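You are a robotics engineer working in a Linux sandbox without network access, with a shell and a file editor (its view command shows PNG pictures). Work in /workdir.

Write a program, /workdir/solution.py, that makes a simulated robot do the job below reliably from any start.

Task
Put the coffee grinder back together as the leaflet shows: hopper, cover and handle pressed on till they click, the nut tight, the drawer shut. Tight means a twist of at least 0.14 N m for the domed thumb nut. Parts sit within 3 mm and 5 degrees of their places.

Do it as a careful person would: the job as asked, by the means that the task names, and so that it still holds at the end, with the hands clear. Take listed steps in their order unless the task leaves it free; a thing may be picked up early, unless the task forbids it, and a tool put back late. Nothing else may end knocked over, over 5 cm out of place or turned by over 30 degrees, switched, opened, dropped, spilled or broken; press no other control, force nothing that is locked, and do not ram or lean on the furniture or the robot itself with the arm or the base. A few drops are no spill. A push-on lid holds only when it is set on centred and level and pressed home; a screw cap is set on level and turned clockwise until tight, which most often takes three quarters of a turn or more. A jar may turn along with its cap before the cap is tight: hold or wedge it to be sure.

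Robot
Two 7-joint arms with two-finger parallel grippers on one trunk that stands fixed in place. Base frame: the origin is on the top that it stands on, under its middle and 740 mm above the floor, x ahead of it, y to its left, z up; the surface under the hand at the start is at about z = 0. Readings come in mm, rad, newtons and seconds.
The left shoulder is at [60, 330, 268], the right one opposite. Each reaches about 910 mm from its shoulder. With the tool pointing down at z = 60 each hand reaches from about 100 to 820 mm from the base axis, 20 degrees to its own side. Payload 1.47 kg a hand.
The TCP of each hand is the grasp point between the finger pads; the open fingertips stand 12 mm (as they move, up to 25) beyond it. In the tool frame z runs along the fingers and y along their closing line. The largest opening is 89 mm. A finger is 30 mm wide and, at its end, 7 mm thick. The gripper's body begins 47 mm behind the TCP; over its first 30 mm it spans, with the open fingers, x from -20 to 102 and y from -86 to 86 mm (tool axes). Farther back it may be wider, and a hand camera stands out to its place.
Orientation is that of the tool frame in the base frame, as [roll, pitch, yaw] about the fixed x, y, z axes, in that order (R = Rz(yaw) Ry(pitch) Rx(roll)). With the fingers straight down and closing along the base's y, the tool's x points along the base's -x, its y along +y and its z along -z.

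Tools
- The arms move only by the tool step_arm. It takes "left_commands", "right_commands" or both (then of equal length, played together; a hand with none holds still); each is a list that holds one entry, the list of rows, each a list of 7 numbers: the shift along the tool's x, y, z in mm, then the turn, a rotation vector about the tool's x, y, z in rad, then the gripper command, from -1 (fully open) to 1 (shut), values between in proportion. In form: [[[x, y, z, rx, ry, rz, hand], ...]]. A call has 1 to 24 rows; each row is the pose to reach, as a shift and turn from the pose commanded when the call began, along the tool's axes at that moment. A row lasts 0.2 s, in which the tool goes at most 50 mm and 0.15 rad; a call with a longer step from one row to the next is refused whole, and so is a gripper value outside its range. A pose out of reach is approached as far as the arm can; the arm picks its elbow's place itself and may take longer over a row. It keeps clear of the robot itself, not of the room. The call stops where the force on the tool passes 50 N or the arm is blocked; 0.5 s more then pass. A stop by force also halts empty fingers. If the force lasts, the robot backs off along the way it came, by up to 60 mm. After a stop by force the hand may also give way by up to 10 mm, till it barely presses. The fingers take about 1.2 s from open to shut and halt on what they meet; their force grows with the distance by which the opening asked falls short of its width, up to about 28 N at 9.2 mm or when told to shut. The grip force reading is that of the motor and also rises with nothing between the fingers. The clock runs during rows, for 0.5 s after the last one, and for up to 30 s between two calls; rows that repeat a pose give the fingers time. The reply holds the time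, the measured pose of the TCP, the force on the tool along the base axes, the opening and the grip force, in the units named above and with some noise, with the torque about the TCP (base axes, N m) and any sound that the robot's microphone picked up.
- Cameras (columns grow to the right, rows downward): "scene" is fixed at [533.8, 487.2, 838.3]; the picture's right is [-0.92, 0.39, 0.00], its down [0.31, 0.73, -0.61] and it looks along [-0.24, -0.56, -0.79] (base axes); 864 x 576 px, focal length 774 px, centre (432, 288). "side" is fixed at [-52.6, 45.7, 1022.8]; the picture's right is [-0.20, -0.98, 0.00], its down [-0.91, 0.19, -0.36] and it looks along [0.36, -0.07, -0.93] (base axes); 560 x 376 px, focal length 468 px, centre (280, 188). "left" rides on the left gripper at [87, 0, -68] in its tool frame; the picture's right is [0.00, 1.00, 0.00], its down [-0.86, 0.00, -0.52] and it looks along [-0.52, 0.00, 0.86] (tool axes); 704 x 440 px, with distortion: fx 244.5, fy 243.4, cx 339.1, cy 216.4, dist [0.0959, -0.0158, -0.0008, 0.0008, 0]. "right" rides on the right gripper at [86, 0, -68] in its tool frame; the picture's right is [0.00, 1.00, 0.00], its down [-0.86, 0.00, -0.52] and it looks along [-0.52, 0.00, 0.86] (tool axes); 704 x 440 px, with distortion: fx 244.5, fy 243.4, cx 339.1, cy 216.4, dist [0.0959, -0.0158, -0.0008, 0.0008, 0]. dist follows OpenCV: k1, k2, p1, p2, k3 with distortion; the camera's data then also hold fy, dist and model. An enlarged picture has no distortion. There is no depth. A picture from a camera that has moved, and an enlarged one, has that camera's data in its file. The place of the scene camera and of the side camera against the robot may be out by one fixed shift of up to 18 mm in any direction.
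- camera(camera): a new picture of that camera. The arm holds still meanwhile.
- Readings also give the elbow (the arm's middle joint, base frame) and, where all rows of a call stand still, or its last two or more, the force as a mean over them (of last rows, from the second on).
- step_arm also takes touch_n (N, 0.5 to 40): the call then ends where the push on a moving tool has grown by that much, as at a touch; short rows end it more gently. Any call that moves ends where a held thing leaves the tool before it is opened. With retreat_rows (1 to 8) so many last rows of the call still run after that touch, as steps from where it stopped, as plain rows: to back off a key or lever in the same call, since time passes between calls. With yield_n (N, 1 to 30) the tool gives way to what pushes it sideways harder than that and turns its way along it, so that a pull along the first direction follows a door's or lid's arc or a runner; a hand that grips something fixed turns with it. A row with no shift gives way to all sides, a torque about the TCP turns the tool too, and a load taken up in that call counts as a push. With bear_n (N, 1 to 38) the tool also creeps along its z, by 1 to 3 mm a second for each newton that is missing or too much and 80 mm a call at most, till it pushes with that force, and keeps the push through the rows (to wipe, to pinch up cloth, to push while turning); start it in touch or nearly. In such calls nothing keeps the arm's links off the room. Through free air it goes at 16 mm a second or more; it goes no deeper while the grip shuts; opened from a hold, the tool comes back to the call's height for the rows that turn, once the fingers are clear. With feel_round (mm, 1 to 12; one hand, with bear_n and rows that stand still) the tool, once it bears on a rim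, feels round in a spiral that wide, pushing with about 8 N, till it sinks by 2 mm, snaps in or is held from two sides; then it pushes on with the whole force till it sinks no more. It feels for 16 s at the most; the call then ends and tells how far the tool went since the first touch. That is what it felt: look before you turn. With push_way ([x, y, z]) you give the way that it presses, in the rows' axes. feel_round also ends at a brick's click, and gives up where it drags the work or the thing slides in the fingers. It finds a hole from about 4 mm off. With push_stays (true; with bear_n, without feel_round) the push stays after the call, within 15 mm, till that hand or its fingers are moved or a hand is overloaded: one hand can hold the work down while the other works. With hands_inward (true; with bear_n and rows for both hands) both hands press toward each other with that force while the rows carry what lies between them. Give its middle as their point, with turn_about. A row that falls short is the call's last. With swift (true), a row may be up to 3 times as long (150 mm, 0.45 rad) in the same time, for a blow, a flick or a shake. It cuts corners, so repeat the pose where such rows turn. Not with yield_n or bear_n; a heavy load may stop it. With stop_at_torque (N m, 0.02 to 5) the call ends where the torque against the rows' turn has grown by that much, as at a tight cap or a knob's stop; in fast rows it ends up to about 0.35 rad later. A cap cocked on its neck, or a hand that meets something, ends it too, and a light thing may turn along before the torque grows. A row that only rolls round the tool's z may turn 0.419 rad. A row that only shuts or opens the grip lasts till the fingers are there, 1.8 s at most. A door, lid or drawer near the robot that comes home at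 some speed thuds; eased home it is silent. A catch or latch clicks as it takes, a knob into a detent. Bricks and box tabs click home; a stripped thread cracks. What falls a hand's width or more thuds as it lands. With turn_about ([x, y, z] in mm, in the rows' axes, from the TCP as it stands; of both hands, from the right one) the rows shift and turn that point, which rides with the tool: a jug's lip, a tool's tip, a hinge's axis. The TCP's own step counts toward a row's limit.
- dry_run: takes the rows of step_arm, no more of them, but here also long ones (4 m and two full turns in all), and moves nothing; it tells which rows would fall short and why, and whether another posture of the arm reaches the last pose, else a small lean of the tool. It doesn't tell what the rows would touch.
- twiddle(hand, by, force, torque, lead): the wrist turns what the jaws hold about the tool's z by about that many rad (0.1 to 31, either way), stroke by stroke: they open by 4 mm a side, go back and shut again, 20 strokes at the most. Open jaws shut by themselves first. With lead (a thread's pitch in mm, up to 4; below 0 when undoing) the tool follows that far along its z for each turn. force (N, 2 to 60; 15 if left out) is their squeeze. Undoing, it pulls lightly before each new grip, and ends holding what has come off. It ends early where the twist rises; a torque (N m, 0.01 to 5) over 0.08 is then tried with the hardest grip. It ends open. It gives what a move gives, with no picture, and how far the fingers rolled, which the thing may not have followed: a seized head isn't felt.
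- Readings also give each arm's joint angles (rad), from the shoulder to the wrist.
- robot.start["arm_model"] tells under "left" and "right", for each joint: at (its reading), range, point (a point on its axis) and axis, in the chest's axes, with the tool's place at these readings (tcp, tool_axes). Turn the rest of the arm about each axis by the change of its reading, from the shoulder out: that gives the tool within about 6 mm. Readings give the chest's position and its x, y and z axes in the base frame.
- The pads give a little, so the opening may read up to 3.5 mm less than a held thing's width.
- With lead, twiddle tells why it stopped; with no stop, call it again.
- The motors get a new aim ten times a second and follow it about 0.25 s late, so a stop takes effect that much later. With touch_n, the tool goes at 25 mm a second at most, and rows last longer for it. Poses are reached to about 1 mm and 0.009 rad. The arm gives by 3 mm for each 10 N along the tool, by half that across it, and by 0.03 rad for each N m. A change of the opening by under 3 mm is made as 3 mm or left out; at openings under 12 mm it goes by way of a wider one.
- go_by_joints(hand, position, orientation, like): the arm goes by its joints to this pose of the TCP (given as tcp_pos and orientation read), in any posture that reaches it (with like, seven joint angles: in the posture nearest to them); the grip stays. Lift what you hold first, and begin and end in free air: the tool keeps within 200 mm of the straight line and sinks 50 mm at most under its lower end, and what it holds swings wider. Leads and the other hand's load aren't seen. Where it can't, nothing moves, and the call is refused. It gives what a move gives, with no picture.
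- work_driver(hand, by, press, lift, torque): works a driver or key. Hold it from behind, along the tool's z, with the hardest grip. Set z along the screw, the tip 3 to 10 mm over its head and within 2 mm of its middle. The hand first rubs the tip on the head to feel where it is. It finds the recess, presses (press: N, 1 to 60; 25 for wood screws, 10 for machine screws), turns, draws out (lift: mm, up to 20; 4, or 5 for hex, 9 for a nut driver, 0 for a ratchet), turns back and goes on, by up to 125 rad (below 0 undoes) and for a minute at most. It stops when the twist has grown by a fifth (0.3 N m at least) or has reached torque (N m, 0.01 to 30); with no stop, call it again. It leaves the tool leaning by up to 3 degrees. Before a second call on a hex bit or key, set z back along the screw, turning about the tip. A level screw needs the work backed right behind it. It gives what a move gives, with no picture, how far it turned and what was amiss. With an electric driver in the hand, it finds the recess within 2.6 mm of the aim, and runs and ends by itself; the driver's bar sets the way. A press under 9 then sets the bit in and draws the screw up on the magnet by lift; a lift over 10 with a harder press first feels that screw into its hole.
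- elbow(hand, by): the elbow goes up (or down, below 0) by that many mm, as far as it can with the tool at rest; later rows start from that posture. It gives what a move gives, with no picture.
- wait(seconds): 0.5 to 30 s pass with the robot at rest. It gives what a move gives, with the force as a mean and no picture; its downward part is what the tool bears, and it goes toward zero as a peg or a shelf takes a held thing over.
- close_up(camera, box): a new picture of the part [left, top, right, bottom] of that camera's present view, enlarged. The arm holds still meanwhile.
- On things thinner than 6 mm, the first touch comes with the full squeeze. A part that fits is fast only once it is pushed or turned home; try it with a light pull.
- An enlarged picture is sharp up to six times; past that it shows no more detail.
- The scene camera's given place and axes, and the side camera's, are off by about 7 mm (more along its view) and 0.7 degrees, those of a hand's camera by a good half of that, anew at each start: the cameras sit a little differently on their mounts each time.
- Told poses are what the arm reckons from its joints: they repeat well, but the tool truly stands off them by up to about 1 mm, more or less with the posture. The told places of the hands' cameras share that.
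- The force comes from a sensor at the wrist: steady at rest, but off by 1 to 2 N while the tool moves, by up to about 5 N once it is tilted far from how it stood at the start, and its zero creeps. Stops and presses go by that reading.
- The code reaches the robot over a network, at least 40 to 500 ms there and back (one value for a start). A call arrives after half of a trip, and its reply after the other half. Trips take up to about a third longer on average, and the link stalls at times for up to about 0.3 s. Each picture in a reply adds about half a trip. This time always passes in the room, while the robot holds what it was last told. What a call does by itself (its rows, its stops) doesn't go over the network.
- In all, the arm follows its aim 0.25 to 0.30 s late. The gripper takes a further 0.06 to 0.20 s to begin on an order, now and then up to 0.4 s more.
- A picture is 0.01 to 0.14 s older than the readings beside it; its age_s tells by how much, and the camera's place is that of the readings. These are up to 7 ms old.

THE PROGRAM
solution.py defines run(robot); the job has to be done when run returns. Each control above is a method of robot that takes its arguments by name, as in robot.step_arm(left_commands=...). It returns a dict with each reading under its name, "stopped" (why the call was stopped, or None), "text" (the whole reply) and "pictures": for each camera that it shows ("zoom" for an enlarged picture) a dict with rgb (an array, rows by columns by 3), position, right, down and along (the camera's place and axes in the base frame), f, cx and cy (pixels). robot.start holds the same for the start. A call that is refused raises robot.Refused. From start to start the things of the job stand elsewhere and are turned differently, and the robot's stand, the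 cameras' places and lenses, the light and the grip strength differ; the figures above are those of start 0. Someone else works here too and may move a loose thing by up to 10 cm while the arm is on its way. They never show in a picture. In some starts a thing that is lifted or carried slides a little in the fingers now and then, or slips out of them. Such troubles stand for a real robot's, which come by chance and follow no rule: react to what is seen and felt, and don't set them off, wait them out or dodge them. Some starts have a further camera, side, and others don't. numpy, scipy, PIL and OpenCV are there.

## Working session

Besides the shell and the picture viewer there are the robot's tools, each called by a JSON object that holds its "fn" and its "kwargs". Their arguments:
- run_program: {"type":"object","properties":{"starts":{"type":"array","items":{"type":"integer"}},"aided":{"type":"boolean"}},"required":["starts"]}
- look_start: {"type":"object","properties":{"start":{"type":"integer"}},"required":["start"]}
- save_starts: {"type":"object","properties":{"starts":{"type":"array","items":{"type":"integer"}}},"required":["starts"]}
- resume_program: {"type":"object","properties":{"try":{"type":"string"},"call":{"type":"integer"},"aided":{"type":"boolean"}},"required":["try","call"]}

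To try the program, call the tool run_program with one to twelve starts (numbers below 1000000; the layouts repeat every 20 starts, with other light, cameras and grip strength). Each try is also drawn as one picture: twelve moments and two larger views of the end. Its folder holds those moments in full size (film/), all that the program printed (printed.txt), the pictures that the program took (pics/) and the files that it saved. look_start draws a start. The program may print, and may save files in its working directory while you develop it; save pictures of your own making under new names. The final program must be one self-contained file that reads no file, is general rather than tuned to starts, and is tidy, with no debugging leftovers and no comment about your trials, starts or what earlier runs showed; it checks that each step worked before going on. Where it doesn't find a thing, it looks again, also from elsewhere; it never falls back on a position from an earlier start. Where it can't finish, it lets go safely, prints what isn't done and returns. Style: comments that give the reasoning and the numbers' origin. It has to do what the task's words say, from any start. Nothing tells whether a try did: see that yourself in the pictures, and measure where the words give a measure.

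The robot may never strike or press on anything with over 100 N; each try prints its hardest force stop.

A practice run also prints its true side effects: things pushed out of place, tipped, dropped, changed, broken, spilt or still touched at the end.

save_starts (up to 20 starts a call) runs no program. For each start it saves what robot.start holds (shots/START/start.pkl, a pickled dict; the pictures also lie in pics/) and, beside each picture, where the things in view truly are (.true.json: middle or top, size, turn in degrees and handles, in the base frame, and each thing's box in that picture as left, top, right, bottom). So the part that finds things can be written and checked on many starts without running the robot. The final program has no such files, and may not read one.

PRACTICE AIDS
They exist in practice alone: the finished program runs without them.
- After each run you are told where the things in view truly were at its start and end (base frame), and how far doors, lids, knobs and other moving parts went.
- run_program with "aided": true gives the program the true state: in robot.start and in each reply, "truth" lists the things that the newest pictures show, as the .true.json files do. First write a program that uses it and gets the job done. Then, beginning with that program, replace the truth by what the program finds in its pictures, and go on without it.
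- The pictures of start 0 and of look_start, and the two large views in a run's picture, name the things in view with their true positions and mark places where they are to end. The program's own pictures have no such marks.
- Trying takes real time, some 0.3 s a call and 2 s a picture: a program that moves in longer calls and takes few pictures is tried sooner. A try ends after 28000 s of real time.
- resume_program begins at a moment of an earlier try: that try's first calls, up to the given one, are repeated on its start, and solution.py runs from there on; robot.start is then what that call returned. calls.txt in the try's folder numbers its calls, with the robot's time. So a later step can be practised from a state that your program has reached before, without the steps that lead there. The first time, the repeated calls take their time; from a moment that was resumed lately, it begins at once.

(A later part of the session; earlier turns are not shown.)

```bash
cd /workdir; cat dev/p7_job.py
```

```text
# ============================================================================
# The job, in the leaflet's order
# ============================================================================

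class Job(Handling):
    # The space that the drawer and the fingers round it pass through, from the housing.
    RUNWAY = Shape([Box((-195, -64), (-66, 66), (0, 50))], step=6)

    def __init__(self, robot):
        super().__init__(robot)
        self.holding_crank = False
        self.handle_clicked = False
        self.knocks = 0

    def home(self, name):
        return self.pose("housing") @ PARTS[name].home

    def in_place(self, name):
        """Hopper, cover and nut stand a little proud till they are pressed or turned home, and the
        loose crank sags. What is threaded on the spindle shares its play."""
        off = inv(self.home(name)) @ self.pose(name)
        proud = {"hopper": 1.5, "cover": 1.5, "nut": 5.5, "handle": 6}.get(name, 0)
        return (norm(off[:2, 3]) < (8 if name == "handle" else 3.5) and -2 < off[2, 3] < 2 + proud
                and tilt_of(off) < (0.14 if PARTS[name].shape.radius < 25 or name == "crank" else 0.06))

    # ---- Getting ready

    def find_housing(self):
        for centre in np.array([(380, -70), (380, 110), (300, -190)]):
            views = self.hand.look_round(np.r_[centre, 50], 220, 430, 3, steep=0.76)
            survey = Survey(views, centre - 200, centre + 200)
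            stances = [(turn(yaw * Z)[:3, :3], np.full(len(survey.xy), BOARD_TOP)) for yaw in (-0.1, 0, 0.1)]
            for _, T in survey.candidates(HOUSING, stances, [], 2):
                match = fit(HOUSING, T, views, freedom_of([5 * X, 5 * Y, 4 * Z], [0.03 * Z]), 14, finest=7)
                if match.support > 0.6 * SURE:
                    self.set_bench(match.pose)
                    self.note("spindle", self.room.bench @ shift(55, -125, 0) @ CRANK_WAY)
                    return
        raise Trouble("the housing can't be found")

    def set_bench(self, T):
        T[2, 3] = BOARD_TOP
        self.room.bench = shift(T[:3, 3])
        self.things.update(housing=(HOUSING, T), fixtures=(FIXTURES, self.room.bench))

    def calibrate(self):
        """Views of the housing from all sides show its pose and how the camera sits on its mount."""
        T = self.pose("housing")
        views = self.hand.look_round(apply(T, HOUSING.middle), 90, 240, 6, steep=0.5)
        for reach in (14, 6, 3):
            k = reach / 14
            freedom = freedom_of([3 * k * X, 3 * k * Y, 0.15 * Z], [0.02 * k * Z], (4 * k + 0.5, 0.01 * k + 0.002))
            match = fit(HOUSING, T, views, freedom, reach, self.room.others("housing", "fixtures"))
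            T = match.pose
        if match.support < SURE:
            self.hand.mount.true = self.hand.mount.told
            raise Trouble("the housing is not seen clearly")
        return T

    def get_ready(self):
        """The right hand first rises out of the view, unless it is beyond the side wall anyway."""
        if self.helper.T[1, 3] > -480 and self.helper.T[2, 3] < 500:
            self.helper.line(shift(280, -280, 560) @ DOWN, 40)
        self.find_housing()
        self.helper.park()
        self.set_bench(self.calibrate())
        self.note("spindle", self.room.bench @ shift(55, -125, 0) @ CRANK_WAY)
        self.take_stock([name for name in PARTS if name != "spindle"])

    def see_housing(self):
        """It has 1.5 mm of play between its battens, and the board may slide. What is built in goes along."""
        T = self.pose("housing")
        views = self.hand.look_round(apply(T, 70 * Z), 85, 220, 3, steep=0.5)
        match = fit(HOUSING, T, views, freedom_of([3 * X, 3 * Y, 0.4 * Z], [0.015 * Z]), 9, self.room.others("housing"))
        if match.support > SURE:
            self.set_bench(match.pose)
            for name in self.built_in & set(self.things):
                self.note(name, match.pose @ inv(T) @ self.pose(name))

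    def see_spindle(self):
        """It leans about its foot till the cover holds it, and its square may have turned."""
        self.see_housing()
        others = self.room.others("spindle")
        start = self.pose("housing") @ shift(0, 0, 53) @ turn(yaw_of(self.pose("spindle")) * Z)
        views = self.hand.look_round(apply(start, 130 * Z), 35, 170, 3, steep=0.5)
        leans = np.array([np.r_[np.cross(w, SPINDLE.middle), w, np.zeros(6)] for w in (X, Y)]).T
        rest = freedom_of([0.3 * X, 0.3 * Y, 0.7 * Z], [0.15 * Z])
        lean, reach = (0.007, 4) if "cover" in self.built_in else (0.035, 12)
        T = fit(SPINDLE, start, views, np.hstack([lean * leans, rest]), reach, others).pose
        best = max((fit(SPINDLE, T @ turn(yaw * Z), views, np.hstack([0.005 * leans, rest]), 2, others)
                    for yaw in np.arange(-3, 3) * math.pi / 12), key=lambda match: match.support)
        if best.support < 0.75 * SURE:
            raise Trouble("the spindle is not seen")
        self.note("spindle", best.pose)

    # ---- The right hand brings over what the left one can't get at

    def move_aside(self, name, goal_for=None):
        try:
            super().move_aside(name, goal_for)
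        except NoRoom:
            if self.held:
                raise
            self.work_with("right")
            self.calibrate()
            self.locate(name)
            super().move_aside(name)
            self.work_with("left")
            self.locate(name)

    def work_with(self, side):
        if self.hand.side != side:
            self.hand, self.helper = self.helper, self.hand
            self.helper.park()

    # ---- The drawer

    def fit_drawer(self):
        self.keep_free = [(self.RUNWAY, self.room.bench)]
        self.locate("drawer")
        if not self.drawer_entered():
            self.clear_runway()
            self.enter_drawer()
            self.locate("drawer")
            if not self.drawer_entered():
                raise Trouble("the drawer is not in its opening")
        self.shut_drawer()
        self.keep_free = []

    def drawer_entered(self):
        off = inv(self.home("drawer")) @ self.pose("drawer")
        return off[0, 3] > -80 and norm(off[1:3, 3]) < 8 and norm(rotvec(off)) < 0.15

    def clear_runway(self):
        def in_the_way(name):
            points = apply(inv(self.room.bench) @ self.pose(name), PARTS[name].shape.cloud)
            return self.RUNWAY.distance(points[points[:, 2] > 5]).min(initial=1) < 0

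        for name in sorted(PARTS, key=lambda name: -PARTS[name].shape.cloud[:, 2].max()):
            if name != "drawer" and name in self.things and in_the_way(name):
                self.locate(name)
                if in_the_way(name):
                    self.move_aside(name)

    def enter_drawer(self):
        """The opening has only about 1 mm of play in height, so the drawer's far end first feels for
        the sill that juts out 10 mm under it. The fingers leave room to push it 37 mm in."""
        hand, obstacles = self.hand, self.hand.obstacles("drawer")
        start, end = (self.home("drawer") @ shift(x, 0, -1) for x in (-97.5, -56))

        def goal_for(grip):
            strain = sum(self.strain_along(T @ grip.pose, grip, (0, HOVER), obstacles) for T in (start, end))
            return end if grip.lean < 0.65 and strain < math.inf else None

        self.fetch("drawer", goal_for)
        hand.travel(shift(-10, 0, 25) @ start @ inv(hand.load[1]))
        self.check_load()
        tool = start @ inv(hand.load[1])
        hand.settle(shift(-10, 0, 8) @ tool, 5)
        zero = hand.resting_force()
        if hand.line(shift(8 * Z) @ tool, 2, touch=3):
            raise Trouble("something stands before the housing")
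        hand.line(shift(-6 * Z) @ tool, 0.7, touch=1.5)
        # The arm gives by 0.3 mm a newton, and the drawer's far end by as much again.
        lift = 0.6 * max((hand.resting_force() - zero)[2], 0) + 0.3 + (hand.T - tool)[2, 3]
        if abs(lift) > 4.5:
            raise Trouble("the drawer does not find its sill")
        self.feed(shift(lift * Z) @ start, shift(-3, 0, lift) @ end, zero, 0.8, seat=6, touch=4)
        self.release(built_in=True)

    def shut_drawer(self):
        """The fingers' corners push on the front panel, on both sides of its knob."""
        hand, housing = self.hand, self.pose("housing")

        def tool(x):
            return housing @ shift(x - 58, 0, 28) @ DOWN @ turn(-0.25 * Y) @ shift(15, 0, -tip_z(30))

        out = (inv(self.home("drawer")) @ self.pose("drawer"))[0, 3]
        self.go_over(tool(out - 10), 30)
        if hand.line(tool(out - 10), 5, touch=6):
            raise Trouble("the fingers met something before the drawer")
        for force in (5, 9):
            hand.line(tool(-7), 4, touch=force)
            hand.line(tool(5), 1.2, touch=force)
            if (inv(tool(0)) @ hand.T)[0, 3] < 1:
                break
        hand.line(shift(-14 * X) @ hand.T, 7)
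        self.note("drawer", self.home("drawer"))
        self.rise()
        self.see_housing()
        self.locate("drawer")
        if not self.drawer_entered() or (inv(self.home("drawer")) @ self.pose("drawer"))[0, 3] < -2.3:
            raise Trouble("the drawer is not shut")

    # ---- The parts that go in from above

    def lower_in(self, name, top, seat, play, yaws=YAWS, yaw_cost=0.0, most_lean=0.65, short=1.8):
        """Sets a part in. It begins just over the point top, and its underside ends at the pose seat."""
        hand, obstacles = self.hand, self.hand.obstacles(name)
        rise = top[2] - seat[2, 3]

        def goal_for(grip):
            if grip.lean < most_lean:
                costs = [yaw_cost * abs(yaw) + self.strain_along(seat @ turn(yaw * Z) @ grip.pose, grip,
                                                                 (0, rise + 22, rise / 2), obstacles) for yaw in yaws]
                if min(costs) < math.inf:
                    return seat @ turn(yaws[np.argmin(costs)] * Z)
            return None

        end = self.fetch(name, goal_for)
        start = shift(top + 4 * Z - end[:3, 3]) @ end
        hand.travel(shift(18 * Z) @ start @ inv(hand.load[1]))
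        self.check_load()
        self.feed(start, end, hand.resting_force(), play, short)
        return end

    def confirm(self, name):
        self.release(built_in=True)
        self.locate(name)
        if not self.in_place(name):
            raise Trouble(f"the {name} does not sit in its place")

    def still_loose(self, name):
        self.locate(name)
        return not self.in_place(name)

    def on_axis(self, height):
        return apply(self.pose("housing"), height * Z)

    def on_spindle(self, height):
        """The level pose on the leaning spindle at this height over the housing's foot."""
        T = self.pose("spindle")
        return shift(*apply(T, (height - 53) * Z)[:2], self.on_axis(height)[2]) @ turn(yaw_of(T) * Z)

    def spindle_tip(self):
        return self.on_spindle(53 + SPINDLE_TIP)[:3, 3]

    def fit_ring(self):
        if self.still_loose("ring"):
            self.lower_in("ring", self.on_axis(95), self.home("ring"), 1.5)
            self.confirm("ring")

    def fit_spindle(self):
        """It keeps the turn that it has in its holder, which suits the crank's direction."""
        if self.still_loose("spindle"):
            self.lower_in("spindle", self.on_axis(105), self.home("spindle"), 1.2, yaw_cost=3, most_lean=1.05)
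            self.confirm("spindle")

    def fit_hopper(self):
        if self.still_loose("hopper"):
            self.room.clicks = 0
            self.lower_in("hopper", self.on_axis(53 + SPINDLE_TIP), self.home("hopper") @ shift(0, 0, 1.3), 1.5,
                          most_lean=0.85)
            self.confirm("hopper")
        # It clicks only under a centred push, and the spindle stands in its middle: so the hand lies
        # level, with a finger on each side of the rim.
        rim = self.home("hopper") @ shift(0, 0, 44.4)
        self.press("hopper", 82, [rim @ turn(yaw * Z) @ DOWN @ turn((math.pi / 2 - 0.025) * Y)
                                  @ shift(15, 0, 6 - tip_z(82)) for yaw in YAWS], 2.5, clicks=1)

    def fit_cover(self):
        """It is threaded on the spindle wherever that leans, and brings it upright on the way down."""
        if self.still_loose("cover"):
            self.see_spindle()
            self.lower_in("cover", self.spindle_tip(), self.home("cover") @ shift(0, 0, 1.2), 0.9)
            self.confirm("cover")
        self.see_spindle()
        knob = self.on_spindle(131 + 1.2 + 37)
        self.press("cover", 14, [knob @ turn(yaw * Z) @ DOWN @ shift(0, 0, -tip_z(14)) for yaw in YAWS],
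                   1.5, clicks=2)

    def thread_on(self, name):
        if self.still_loose(name):
            self.see_spindle()
            self.lower_in(name, self.spindle_tip(), self.on_spindle(PARTS[name].home[2, 3]), 0.9)
            self.confirm(name)

    def fit_crank(self):
        """It goes on as the square stands, and is then turned, with the spindle, to its direction."""
        if self.still_loose("crank"):
            self.see_spindle()
            seat = self.on_spindle(PARTS["crank"].home[2, 3])
            off = wrap(4 * yaw_of(inv(seat) @ self.home("crank"))) / 4
            seat = shift(seat[:3, 3]) @ turn((yaw_of(self.home("crank")) - off) * Z)
            self.lower_in("crank", self.spindle_tip(), seat, 0.7, yaws=[0])
            tool = shift(0.8 * Z) @ self.hand.T
            self.hand.play([about(seat[:3, 3], share * off * Z) @ tool for share in np.linspace(0, 1, 12)])
            self.confirm("crank")

    def press(self, name, gap, tools, step, clicks):
        """Pushes straight down from the best of these touching poses till so many fits have clicked. The
        hand gives way sideways, and stays under 38 N: the task puts push fits at up to about 35."""
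        if self.room.clicks >= clicks:
            return
        hand, obstacles = self.hand, self.hand.obstacles(name)
        tool = easiest(tools, lambda T: sum(hand.strain(shift(h * Z) @ T, gap, obstacles) for h in (-2, 15, HOVER, 75)))
        self.go_over(tool, gap, 75)
        if hand.line(shift(5 * Z) @ tool, 5, touch=5):
            raise Trouble(f"the fingers met something over the {name}")
        hand.settle(shift(5 * Z) @ tool)
        zero, moved = hand.resting_force(), np.zeros(3)
        hand.line(shift(-8 * Z) @ tool, 1.2, touch=3)
        push = hand.resting_force() - zero
        while self.room.clicks < clicks and push[2] < 37 and moved[2] > -25:
            move = np.r_[np.clip(push[:2] / 4, -0.6, 0.6), -min(step, max(0.6, (38 - push[2]) / 5))]
            hand.line(shift(move) @ hand.T, rest=2)
            moved, push = moved + move, hand.force - zero
        hand.line(shift(4 * Z - moved) @ hand.T, 6)
        self.rise()
        self.locate(name)
        if self.room.clicks < clicks or not self.in_place(name):
            raise Trouble(f"the {name} has not clicked home")

    # ---- The nut and the handle

    def fit_nut(self):
        if self.still_loose("nut"):
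            self.see_spindle()
            self.lower_in("nut", self.spindle_tip(), self.on_spindle(199), 0.8)
            self.confirm("nut")
        self.hold_crank()
        self.tighten()
        self.free_crank()
        self.locate("nut")
        if (inv(self.home("nut")) @ self.pose("nut"))[2, 3] > 2:
            raise Trouble("the nut is not down on the crank")

    def hold_crank(self):
        """The spindle would turn along with the nut, so the right hand straddles the crank's end,
        loosely, so that the nut can draw the crank level. It leans far back to stay under the left
        hand's camera, and a little aside to keep its wrist off the wall."""
        helper, hub = self.helper, self.on_spindle(180.2)[:3, 3]
        self.locate("crank")
        self.hand.travel(shift(hub + (-40, 170, 110)) @ DOWN)
        straddle = (shift(75, 3, 2) @ turn((math.pi - 0.45) * Z) @ DOWN @ turn(-1.0 * Y) @ shift(0, 0, -tip_z(21)))
        yaws = np.linspace(yaw_of(self.pose("crank")), yaw_of(self.home("crank")), 8)
        tools = [shift(hub) @ turn(yaw * Z) @ straddle for yaw in yaws]
        if helper.gap > 60:
            helper.set_gap(50)
        helper.travel(shift(HOVER * Z) @ tools[0])
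        self.holding_crank = True
        if helper.line(tools[0], 4, touch=4):
            raise Trouble("the right hand met the crank")
        helper.settle(tools[0])
        helper.set_gap(21)
        helper.play(tools)
        self.note("crank", shift(hub) @ turn(yaws[-1] * Z))

    def free_crank(self):
        if self.holding_crank:
            self.helper.set_gap(50)
            self.helper.line(shift(HOVER * Z) @ self.helper.T, 12)
            self.holding_crank = False
            self.helper.park()

    def tighten(self):
        """Some six turns of 0.8 mm. The nut is tried at 0.2 N m, well over the 0.14 that are asked.
        The strokes begin with the camera on the side away from the right hand."""
        hand, nut = self.hand, self.on_spindle((inv(self.pose("housing")) @ self.pose("nut"))[2, 3])
        tool = shift(nut[:3, 3] + 2.5 * Z) @ turn(-math.pi / 2 * Z) @ DOWN @ shift(0, 0, -tip_z(21.6))
        tool = next((T for T in (tool @ turn(0.2 * i * Z) for i in range(8)) if hand.chain.solve(T) is not None), tool)
        self.go_over(tool, 34)
        if hand.line(tool, 4, touch=5):
            raise Trouble("the fingers met the nut")
        twists = []
        while len(twists) < 8 and sum(twist > 0.16 for twist in twists) < 2:
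            hand.settle(shift(*tool[:2, 3] - hand.T[:2, 3], 0) @ hand.T)
            why = hand.stopped(self.robot.twiddle(hand="left", by=31, force=15, torque=0.2, lead=0.8)) or ""
            slip = re.search(r"([0-9.]+) N m", why)
            twists.append(0.2 if "torque asked for" in why else float(slip[1]) if slip else 0)
        hand.set_gap(40)
        self.rise()
        if max(twists) < 0.16:
            raise Trouble("the nut does not get tight")

    def fit_handle(self):
        if self.still_loose("handle"):
            self.handle_clicked = False
            self.locate("crank")
            pin = self.pose("crank") @ shift(CRANK_PIN, 0, 7)
            self.lower_in("handle", apply(pin, 17 * Z), shift(pin[:3, 3]), 0.8, short=6)
            self.confirm("handle")
        if not self.handle_clicked:
            self.pinch_handle()
        self.aim_crank()

    def pinch_handle(self):
        """A push so far off the axis would lever the hopper off the housing. So the hand lies level,
        comes in from the side, and pinches the handle and the crank's end together, 42 mm in all."""
        hand, obstacles = self.hand, self.hand.obstacles()
        middle = shift(*self.pose("handle")[:2, 3], self.home("crank")[2, 3] + 21.3)
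        tools = [middle @ turn(yaw * Z) @ DOWN @ turn(math.pi / 2 * X) @ shift(0, 0, 13 - tip_z(42))
                 for yaw in np.arange(0.8, 2.2, 0.1)]
        ways = [(T, shift(48 * way) @ T) for T in tools if hand.strain(T, 62, obstacles) < math.inf
                for way in circle(16)]
        tool, beside = easiest(ways, lambda way: sum(hand.strain(between(*way, share), 62, obstacles, 1.5 + 8 * share)
                                                     for share in (0, 0.3, 0.6, 1)))
        hand.set_gap(62)
        hand.travel(beside)
        hand.settle(beside)
        try:
            if hand.line(tool, 5, touch=4):
                raise Trouble("the fingers met the crank")
            hand.settle(tool)
            for gap in (47, 41, 38, 0):
                before = self.room.clicks
                hand.set_gap(gap, give_way=2)
                if self.room.clicks > before:
                    self.handle_clicked = True
                    break
        finally:
            hand.set_gap(62)
            hand.line(beside, 12)
        self.locate("handle")
        if not self.handle_clicked or not self.in_place("handle"):
            raise Trouble("the handle has not clicked home")

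    def aim_crank(self):
        """Tightening drags the crank round by a few degrees. The fingers straddle the handle (29 mm)
        loosely and lead it back, till it stands within 1.5 mm of the leaflet's direction."""
        hand = self.hand
        for _ in range(3):
            x, y = (inv(self.pose("housing") @ CRANK_WAY) @ self.pose("handle"))[:2, 3]
            if x > 0 and abs(y) < 1.5:
                return
            obstacles = hand.obstacles("handle")
            arcs = [[about(self.on_axis(0), share * math.atan2(y, x) * Z) @ self.home("handle") @ shift(0, 0, 17)
                     @ turn(yaw * Z) @ DOWN @ shift(0, 0, -tip_z(31)) for share in np.linspace(1, 0, 20)]
                    for yaw in (0, math.pi)]
            arc = easiest(arcs, lambda arc: sum(hand.strain(T, 45, obstacles) for T in (arc[0], arc[-1])))
            self.go_over(arc[0], 45)
            if hand.line(arc[0], 4, touch=4):
                raise Trouble("the fingers met the handle")
            hand.set_gap(31)
            hand.play(arc)
            hand.settle(arc[-1])
            hand.set_gap(45)
            self.note("crank", self.home("crank"))
            self.note("handle", self.home("handle"))
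            self.rise()
            self.locate("handle")
        raise Trouble("the crank does not stay in its direction")

    # ---- The whole

    def finish(self):
        """Should the hopper or the cover have popped out since, a push on the cover's dome, with a
        finger on each side of the collar, seats both again."""
        dome = self.home("cover") @ shift(0, 0, 22.6)
        self.press("cover", 44, [dome @ turn(yaw * Z) @ DOWN @ shift(0, 0, -tip_z(44)) for yaw in YAWS], 1.5, clicks=3)
        self.hand.travel(shift(self.on_axis(380) + (-60, 200, 0)) @ DOWN)

    def attempt(self, step):
        """Tries a step till it works. A step begins by looking, so it goes on from how things are.
        After a knock all loose parts are looked for anew; the third knock ends the job."""
        lost_track = False
        for _ in range(6):
            try:
                if lost_track:
                    self.take_stock([name for name in PARTS if name not in self.built_in | {"spindle"}])
                step()
                return True
            except Exception as trouble:  # also a refused call, or a fit that breaks down
                print("Trying again:", trouble)
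                lost_track = isinstance(trouble, Knock) and self.room.bench is not None
                self.knocks += isinstance(trouble, Knock)
            self.make_safe()
            if self.knocks > 2:
                break
        return False

    def make_safe(self):
        for action in (self.recover, self.recover, lambda: self.work_with("left"), self.free_crank):
            try:
                action()
            except Exception as trouble:
                print("While making safe:", trouble)

    def steps(self):
        return [("finding the grinder", self.get_ready), ("drawer", self.fit_drawer), ("burr ring", self.fit_ring),
                ("spindle", self.fit_spindle), ("hopper", self.fit_hopper), ("cover", self.fit_cover),
                ("collar", lambda: self.thread_on("collar")), ("washer", lambda: self.thread_on("washer")),
                ("crank", self.fit_crank), ("nut", self.fit_nut), ("handle", self.fit_handle),
                ("last check", self.finish)]


def run(robot):
    job = Job(robot)
    steps = job.steps()
    for i, (name, step) in enumerate(steps):
        if not job.attempt(step):
            print("Not done:", ", ".join(name for name, _ in steps[i:]))
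            return
        print("Done:", name)
```

```bash
cd /workdir; cat dev/p4_motion.py
```

```text
# ============================================================================
# The arm, the room that it moves in, and its motions
# ============================================================================

DOWN = np.diag([-1.0, 1.0, -1.0, 1.0])  # fingers straight down, closing along y
BOARD_TOP = 10.0
LINK_RADIUS = 68
PALM_CLOUD = np.vstack([b.surface(14) for b in PALM])


class Trouble(Exception):
    """A step did not go as planned."""


class Knock(Trouble):
    """The arm met something where it expected free air."""


class NoRoom(Trouble):
    """The arm can't get to where it should."""


def easiest(options, cost):
    least, best = min([(math.inf, None)] + [(cost(option), option) for option in options], key=lambda pair: pair[0])
    if least == math.inf:
        raise NoRoom("there is no room for the hand")
    return best


class Chain:
    """One arm's kinematics, from the arm model in the start's readings."""

    def __init__(self, start, side):
        model = start["arm_model"][side]
        chest = shift(start["chest position"])
        chest[:3, :3] = np.array(start["chest axes"]).T
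        self.at, self.range = np.array(model["at"]), np.array(model["range"])
        self.points = apply(chest, model["point"])
        self.axes = np.array(model["axis"]) @ chest[:3, :3].T
        self.axes /= norm(self.axes)[:, None]
        tool = shift(model["tcp"])
        tool[:3, :3] = Rotation.from_matrix(np.array(model["tool_axes"]).T).as_matrix()
        self.tool = chest @ tool
        self.mirror = 1 if side == "right" else -1

    def forward(self, q):
        """The tool's pose, and a point on and the direction of each joint's axis."""
        R, p = np.eye(3), np.zeros(3)
        points, axes = np.empty((7, 3)), np.empty((7, 3))
        for i, angle in enumerate(q - self.at):
            points[i], axes[i] = R @ self.points[i] + p, R @ self.axes[i]
            R = R @ cv2.Rodrigues(self.axes[i] * angle)[0]
            p = points[i] - R @ self.points[i]
        T = shift(p)
        T[:3, :3] = R
        return T @ self.tool, points, axes

    def solve(self, T, seed=None):
        """Joint angles with the elbow up, as the arm itself holds it, or None. Poses near a
        stretched arm, a straight wrist or the end of the last joint's range count as out of reach."""
        reach = T[:3, 3] - 247 * T[:3, 2] - self.points[1]
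        if norm(reach) > 730:
            return None
        if seed is None:
            seed = np.array([self.mirror * math.atan2(reach[1], reach[0]), 0.3, 0.15, 1.6, 0, 1.3, 0])
            seed[6] = self.mirror * yaw_of(inv(self.forward(seed)[0]) @ T)
        q = np.array(seed, float)
        for _ in range(30):
            now, points, axes = self.forward(q)
            error = np.r_[T[:3, 3] - now[:3, 3], 200 * rotvec(T @ inv(now)), 100 * (0.15 - q[2])]
            if norm(error) < 0.5:
                q[6] = wrap(q[6])
                ok = 0.6 < q[3] < 3.08 and 0.2 < q[5] < 2.75 and abs(q[6]) < 2.85 and abs(q[4]) < 2.7
                return q if ok else None
            J = np.vstack([np.cross(axes, now[:3, 3] - points).T, 200 * axes.T, 100 * np.eye(7)[2]])
            step = np.linalg.solve(J.T @ J + 30 * np.eye(7), J.T @ error)
            q += step * min(1, 0.5 / np.abs(step).max())
        return None

    def links(self, q):
        """Centres of balls of LINK_RADIUS that hold the upper arm (the first three), the elbow, the
        forearm and the wrist (the last three). The forearm bulges outward at both its ends."""
        T, points, axes = self.forward(q)
        elbow, wrist, bend = points[3], points[4], points[6] - 97 * T[:3, 2]
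        outward, middle = -self.mirror * axes[3], wrist - self.mirror * 200 * axes[4]
        return np.vstack([points[1] + np.outer((0.35, 0.6, 0.85), points[2] - points[1]),
                          elbow - 25 * outward, elbow + 60 * outward, spaced(elbow + 60 * outward, middle, 55),
                          spaced(middle, wrist - self.mirror * 35 * axes[5], 45), wrist, bend, (bend + points[6]) / 2])


def joint_line(a, b, step):
    """Joint angles from a to b, so close that no joint moves the hand by more than step mm."""
    n = math.ceil(max(np.abs(b - a) * [700, 700, 400, 500, 250, 250, 110]) / step + 1e-6)
    return [a + (b - a) * (i + 1) / n for i in range(n)]


def hand_points(tool, gap):
    return apply(tool, np.vstack([PALM_CLOUD] + [b.corners() for b in fingers(gap)]))


class Room:
    """What is known to be where. The furniture is given from the housing, which is wedged on
    its work board; all sizes are measured in the pictures and rounded outward."""

    BOARD = Box((-205, 95), (-235, 235), (-10, 0))
    BOARD_LINES = Shape([BOARD] + BATTENS, step=6)
    BOARD_EDGE = np.vstack([spaced(a, b, 2) for a, b in BOARD.lines() if a[2] == b[2] == 0])
    FURNITURE = [Box((-262, 400), (-425, -380), (-800, 960)),  # the bench's side wall
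                 Box((285, 400), (-425, 650), (-10, 960)),     # its back wall
                 Box((-355, 400), (-425, 650), (945, 1050)),   # its roof
                 Box((-45, 200), (330, 560), (-10, 115)),      # laundry on its left end
                 Box((-350, -70), (-450, -410), (420, 715)),   # the towel behind the side wall
                 Box((-675, 0), (-440, -410), (690, 1500)),    # the towel's rail and its hanger
                 Box((-1500, -850), (-1500, 650), (0, 1500)),  # the rest of the yard is left alone
                 Box((-1500, 400), (-1500, -820), (0, 1500))]
    LEAFLET_FOOT, LEAFLET_SLOPE = 108.0, 0.70                  # x of its foot, and dx/dz
    # The robot's own camera post and feet, in the base frame.
    POST = [Box((-150, 100), (-45, 45), (0, 130)), Box((-150, 55), (-35, 35), (0, 900))]
    FEET = [Box((-10, 130), (260, 400), (0, 330)), Box((-10, 130), (-400, -260), (0, 330))]

    def __init__(self):
        self.bench = None  # the housing's place, without its slight turn
        self.things = {}   # name: (shape, pose)
        self.clicks = 0    # push fits that were heard to snap in, less those heard to pop out

    def listen(self, reply):
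        heard = str(reply.get("heard"))
        self.clicks += heard.count("snap") + heard.count("click") - heard.count("pop")

    def ground(self, P):
        """The height of the board or of the bench's top under each point."""
        q = P[..., :2] - self.bench[:2, 3]
        on = np.all((q > self.BOARD.lo[:2]) & (q < self.BOARD.hi[:2]), -1)
        return self.bench[2, 3] - np.where(on, 0, BOARD_TOP)

    def to_furniture(self, P, clear_of_feet=slice(None)):
        distances = [box.distance(P) for box in self.POST] + [box.distance(P[clear_of_feet]) for box in self.FEET]
        if self.bench is None:
            # Till the bench's place is known, the hand keeps to the space in front of the robot.
            distances += [620 - P[:, 0], 330 + P[:, 1]]
        else:
            q = apply(inv(self.bench), P)
            distances += [box.distance(q) for box in self.FURNITURE]
            leaflet = self.LEAFLET_FOOT + self.LEAFLET_SLOPE * (q[:, 2] + BOARD_TOP) - q[:, 0]
            distances.append(np.max([leaflet / math.hypot(1, self.LEAFLET_SLOPE), q[:, 1] - 190, -385 - q[:, 1]], 0))
        return min(d.min() for d in distances)

    def to_ground(self, P):
        if self.bench is None:
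            return P[:, 2].min() - 150
        q = apply(inv(self.bench), P)
        return min(self.BOARD.distance(q).min(), q[:, 2].min() + BOARD_TOP)

    def fixed(self):
        """The (shape, pose)s whose long straight edges might be taken for a loose part's."""
        return [self.things["housing"], (self.BOARD_LINES, self.bench)]

    def others(self, *names):
        return [thing for name, thing in self.things.items() if name not in names]


class Obstacles:
    """The room with some things and the other arm in it, ready for many questions of distance."""

    def __init__(self, room, things, other_hand=None):
        self.room = room
        far = np.array([[0, 0, -1e4]])
        clouds = [far] + [apply(T, shape.cloud) for shape, T in things]
        self.other_arm = self.other_hand = far
        if other_hand:
            self.other_arm = other_hand.chain.links(other_hand.q)
            self.other_hand = hand_points(other_hand.T, other_hand.gap)[::4]
            clouds.append(apply(other_hand.T, np.vstack([b.surface(8) for b in PALM + fingers(other_hand.gap)])))
        self.cloud = np.vstack(clouds)
        self.tree = cKDTree(self.cloud)

    def to_solids(self, P):
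        """The distance of some points from the furniture and from the other arm."""
        return min(self.room.to_furniture(P), norm(P[:, None] - self.other_arm).min() - LINK_RADIUS)

    def to_things(self, tool, boxes):
        """The distance (up to 30) from boxes in the tool frame to the things."""
        P = apply(inv(tool), self.cloud)
        P = P[np.all((P > (-94, -120, -215)) & (P < (134, 120, 55)), 1)]
        least = 30
        for box in boxes:
            near = P[np.all((P > box.lo - least) & (P < box.hi + least), 1)]
            if len(near):
                least = min(least, box.distance(near).min())
        return least

    def to_hand(self, tool, gap):
        return min(self.to_things(tool, fingers(gap) + PALM), self.to_solids(hand_points(tool, gap)[::2]))

    def to_load(self, P):
        return min(self.tree.query(P, distance_upper_bound=50)[0].min(), self.to_solids(P[::4]), 50)

    def to_links(self, centres):
        """The robot itself refuses to bring an arm within some 55 mm of the other hand."""
        return min(self.tree.query(centres, distance_upper_bound=120)[0].min(),
                   self.room.to_furniture(centres, slice(3, None)),
                   norm(centres[:, None] - self.other_hand).min() - 60,
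                   norm(centres[:, None] - self.other_arm).min() - LINK_RADIUS) - LINK_RADIUS


class Hand:
    """One hand. Rows are reckoned from the measured pose, so that errors don't add up."""

    def __init__(self, robot, side, room):
        self.robot, self.side, self.room = robot, side, room
        self.chain = Chain(robot.start, side)
        self.other = None
        self.asked_gap = WIDEST
        self.load = None  # the shape that it holds, and its pose in the tool frame
        self.read(robot.start)
        self.mount = Mount(inv(self.T) @ frame_of(robot.start["pictures"][side]))

    def obstacles(self, *skip):
        return Obstacles(self.room, self.room.others(*skip), self.other)

    # ---- Motions along given lines

    def read(self, reply):
        self.T = shift(reply[self.side + "_tcp_pos"])
        self.T[:3, :3] = Rotation.from_euler("xyz", reply[self.side + "_orientation"]).as_matrix()
        self.q = np.array(reply[self.side + "_joint angles"])
        self.gap = reply[self.side + "_finger_gap"]
        self.force = np.array(reply[self.side + "_ft_force"])
        self.room.listen(reply)
        return reply

    def stopped(self, reply):
        """Takes in a reply, and tells why the move was stopped. A part that is lost is trouble."""
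        why = self.read(reply)["stopped"]
        if why and "left the tool" in why and self.load:
            self.load = None
            raise Trouble("it slipped out of the fingers")
        return why

    def play(self, poses, touch=None, give_way=None):
        """Runs through the poses. With touch (N), tells whether such a push ended the move."""
        options = {key: n for key, n in (("touch_n", touch), ("yield_n", give_way)) if n}
        grip = float(np.clip(1 - 2 * self.asked_gap / WIDEST, -1, 1))
        base = self.T
        for i in range(0, len(poses), 24):
            steps = [inv(base) @ T for T in poses[i:i + 24]]
            rows = [[*map(float, T[:3, 3]), *map(float, rotvec(T)), grip] for T in steps]
            why = self.stopped(self.robot.step_arm(**{self.side + "_commands": [rows]}, **options))
            base = base @ steps[-1]
            if why and "left the tool" in why:
                return self.line(poses[-1], 10, touch=touch)
            if why and not touch:
                raise (Knock if "force" in why else Trouble)(why)
            if why:
                return True
        return False

    def line(self, T, step=30.0, rest=1, touch=None):
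        n = math.ceil(max(norm(T[:3, 3] - self.T[:3, 3]) / step, norm(rotvec(inv(self.T) @ T)) / 0.12, 1))
        return self.play([between(self.T, T, (i + 1) / n) for i in range(n)] + [T] * rest, touch)

    def settle(self, T, step=10.0):
        """The arm stops up to 1 mm off its aim; small further moves take that out."""
        for _ in range(4):
            if norm(self.T[:3, 3] - T[:3, 3]) < 0.25 and norm(rotvec(inv(self.T) @ T)) < 0.004:
                break
            self.line(T, step)

    def set_gap(self, gap, give_way=None):
        self.asked_gap = float(np.clip(gap, 0, WIDEST))
        self.play([self.T] * (8 if give_way else 1), give_way=give_way)
        self.play([self.T] * 2)

    def resting_force(self):
        self.stopped(self.robot.wait(seconds=0.5))
        return self.force

    # ---- Motions through free air

    def clearance(self, obstacles, q):
        """How far the arm and its load are from things and furniture, and from the ground."""
        T = self.chain.forward(q)[0]
        near = min(obstacles.to_hand(T, self.gap), obstacles.to_links(self.chain.links(q)))
        low = self.room.to_ground(hand_points(T, self.gap))
        if self.load:
            points = apply(T @ self.load[1], self.load[0].cloud[::3])
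            near, low = min(near, obstacles.to_load(points)), min(low, self.room.to_ground(points))
        return np.array([near, low])

    def strain(self, tool, gap, obstacles, least=1.5):
        """A cost for bent joints and lack of room at a pose; infinite if it can't be taken."""
        q = self.chain.solve(tool)
        if q is None or self.room.to_ground(hand_points(tool, gap)) < 0.3:
            return math.inf
        room = min(obstacles.to_hand(tool, gap), obstacles.to_links(self.chain.links(q)))
        return 0.15 * abs(q[6]) + abs(q[4]) + 6 / (room + 1) if room > least else math.inf

    @staticmethod
    def needed(q, margin, ends):
        """Near the ends of a way, the arm needs only as much room as the ends have."""
        return np.min([margin] + [room - 1.5 + 30 * np.abs(q - end).max() for end, room in ends], 0)

    def route(self, goal, obstacles):
        """Joint angles along a way to the goal that keeps clear of everything: straight in joint
        space if that will do, else over higher places at its ends or nearer the shoulder."""
        start = self.chain.solve(self.T, self.q)
        if start is None or np.abs(start - self.q).max() > 0.7:
            return None

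        def above(q):
            T = self.chain.forward(q)[0]
            inward = (self.chain.points[1] - T[:3, 3]) * [1, 1, 0]
            yield q
            for up, back in ((50, 0), (110, 0), (60, 60), (180, 0), (130, 70), (250, 0),
                             (220, 110), (120, 170), (230, 230)):
                via = self.chain.solve(shift(up * Z + back * inward / norm(inward)) @ T, q)
                if via is not None and abs(via[6] - q[6]) < 2:
                    yield via

        known = {}

        def clear(a, b, margin):
            key = a.tobytes(), b.tobytes(), margin
            if key not in known:
                steps = joint_line(a, b, 16)
                known[key] = all(np.all(self.clearance(obstacles, q) >= self.needed(q, margin, ends))
                                 for q in steps[2::4] + steps[::4] + steps[1::2])
            return known[key]

        ends = [(q, self.clearance(obstacles, q)) for q in (start, goal)]
        ways = [(start, a, b, goal) for a, b in itertools.product(above(start), above(goal))]
        ways.sort(key=lambda way: sum(len(joint_line(a, b, 5)) for a, b in zip(way, way[1:])))
        # Loose parts may be moved unseen, so ways that pass above all of them come first.
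        for margin in ((22, 65), (10, 30)):
            for way in ways:
                legs = [(a, b) for a, b in zip(way, way[1:]) if a is not b]
                if all(clear(a, b, margin) for a, b in legs):
                    return [q for a, b in legs for q in joint_line(a, b, 450)]
        return None

    def random_route(self, goal, obstacles):
        """A way found by growing random trees from both ends till they meet, then cut short.
        The wrist and the hand also keep clear of their own upper arm."""
        rng = np.random.default_rng(0)
        weight = np.array([5, 5, 3, 4, 2, 2, 0.7])

        def room(q):
            T, links = self.chain.forward(q)[0], self.chain.links(q)
            wrist = np.vstack([links[-3:], apply(T, [-30 * Z, -110 * Z])])
            return np.r_[self.clearance(obstacles, q), links[:, 2].min() - LINK_RADIUS,
                         norm(wrist[:, None] - links[:4]).min() - 2 * LINK_RADIUS]

        def advance(a, b):
            for q in joint_line(a, b, 22):
                if np.any(room(q) < self.needed(q, (20, 65, 80, 20), ends)):
                    return a, False
                a = q
            return b, True

        def grow(tree, aim, most):
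            nearest = int(norm((np.array([q for q, _ in tree]) - aim) * weight).argmin())
            a = tree[nearest][0]
            q, there = advance(a, a + (aim - a) * min(1, most / (norm((aim - a) * weight) + 1e-9)))
            if q is not a:
                tree.append((q, nearest))
            return there

        def branch(tree):
            i = len(tree) - 1
            while i is not None:
                q, i = tree[i]
                yield q

        ends = [(q, room(q)) for q in (self.q, goal)]
        trees = [[(q, None)] for q, _ in ends]
        low, high = self.chain.range.T + [[0.12], [-0.12]]
        for attempt in range(2000):
            one, other = trees[::1 if attempt % 2 else -1]
            aim = self.q + rng.random() * (goal - self.q) + 0.8 * rng.standard_normal(7)
            grow(one, np.clip(aim, low, high), 3)
            if grow(other, one[-1][0], math.inf):
                way = list(branch(trees[0]))[::-1] + list(branch(trees[1]))[1:]
                for _ in range(60):
                    i, j = sorted(rng.integers(len(way), size=2))
                    if j > i + 1 and advance(way[i], way[j])[1]:
                        del way[i + 1:j]
                return [q for a, b in zip(way, way[1:]) for q in joint_line(a, b, 300)]
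        return None

    def by_joints(self, q):
        T = self.chain.forward(q)[0]
        angles = Rotation.from_matrix(T[:3, :3]).as_euler("xyz")
        return self.stopped(self.robot.go_by_joints(
            hand=self.side, position=T[:3, 3].tolist(), orientation=angles.tolist(), like=q.tolist()))

    def swing_to(self, q):
        """One leg by the joints. Where the robot refuses that, rows follow the same way.
        A blocked arm goes back the way it came, so that it doesn't stay leaning on anything."""
        came_from = self.q
        try:
            why = self.by_joints(q)
        except self.robot.Refused:
            poses = [self.T]
            for via in joint_line(self.q, q, 25):
                pose = self.chain.forward(via)[0]
                n = math.ceil(max(norm(pose[:3, 3] - poses[-1][:3, 3]) / 45,
                                  norm(rotvec(inv(pose) @ poses[-1])) / 0.14, 1))
                poses += [between(poses[-1], pose, (i + 1) / n) for i in range(n)]
            self.play(poses[1:] + [poses[-1]])
            return
        if why and "blocked" in why:
            self.by_joints(came_from)
        if why:
            raise (Knock if "force" in why or "blocked" in why else Trouble)(why)

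    def travel(self, T):
        """Goes to a pose through free air."""
        goal, obstacles = self.chain.solve(T), self.obstacles()
        if goal is None or self.clearance(obstacles, goal).min() < 0:
            raise NoRoom("there is no room for the hand")
        way = self.route(goal, obstacles) or self.random_route(goal, obstacles)
        if not way:
            raise NoRoom("there is no free way for the arm")
        for q in way:
            self.swing_to(q)
        if 2 < norm(self.T[:3, 3] - T[:3, 3]) < 40 and self.line(T, 5, touch=8):
            raise Knock("the hand met something on its way")
        if norm(self.T[:3, 3] - T[:3, 3]) > 6:
            raise NoRoom("the arm fell short")

    def park(self):
        """The hand waits high up, pointing forward and down, with its camera on top."""
        wrist = shift(280, -280 * self.chain.mirror, 800)
        self.travel(wrist @ turn(-1.1 * Y) @ turn(math.pi * Z) @ DOWN @ shift(0, 0, 247))

    # ---- The hand's camera

    def look(self, point, half):
        """An enlarged picture of what lies within half mm of a point."""
        lens = self.robot.start["pictures"][self.side]
        p = apply(inv(self.T @ self.mount.true), point)
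        p[2] = max(p[2], 30)
        size = np.array(lens["rgb"].shape[1::-1])
        # Past six times an enlarged picture gains no detail.
        box = size / 2 * np.clip(half * lens["f"] * norm(p) / p[2] ** 2 / (size[1] / 2), 1 / 6, 1)
        centre = np.clip(p[:2] / p[2] * lens["f"] + (lens["cx"], lens["cy"]), box, size - box)
        reply = self.robot.close_up(camera=self.side, box=[int(v) for v in (*centre - box, *centre + box)])
        self.room.listen(reply)
        return View(reply["pictures"]["zoom"], self.mount, self.gap, point)

    def look_round(self, point, half, distance, count, steep=0.0, hidden_by=()):
        """Pictures of a point from several sides, with the point above the fingers in each. They
        are taken from at least this steeply above (sine), and past the things that could hide it."""
        options, obstacles = [], self.obstacles()
        targets = point + np.vstack([np.zeros(3), 0.25 * half * circle(6)])
        for yaw, (lean, off), far in itertools.product(
                np.arange(12) * math.pi / 6, ((0.5, 0.08), (0.25, 0.08), (0, 0.08), (0, 0.35), (-0.25, 0.08),
                                              (-0.25, 0.35), (-0.5, 0.35)), (1, 1.4)):
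            T = turn(yaw * Z) @ DOWN @ turn(lean * Y)
            camera = T @ self.mount.true
            back = camera[:3, :3] @ (math.sin(off) * Y - math.cos(off) * Z)
            eye = point + far * distance * back
            T[:3, 3] = eye - camera[:3, 3]
            q = self.chain.solve(T) if back[2] > steep else None
            if q is not None:
                hidden = np.any([np.zeros(len(targets))] + [shape.hides(apply(inv(P), targets), apply(inv(P), eye))
                                                            for shape, P in hidden_by], 0)
                options.append((10 * hidden.mean() + 6 * (far - 1), T, q, back))
        views, ways = [], []

        def cost(option):
            own, _, q, back = option
            alike = max([0] + [back @ way - 0.65 for way in ways])
            return own + 20 * alike + 0.5 * norm((q - self.q) * [2, 2, 0, 2, 1, 1, 0.6])

        while options and len(views) < count:
            options.sort(key=cost)
            _, T, q, back = options.pop(0)
            if np.all(self.clearance(obstacles, q) > (16, 50)):
                try:
                    self.travel(T)
                except NoRoom:
                    continue
                views.append(self.look(point, half))
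                ways.append(back)
        return views
```

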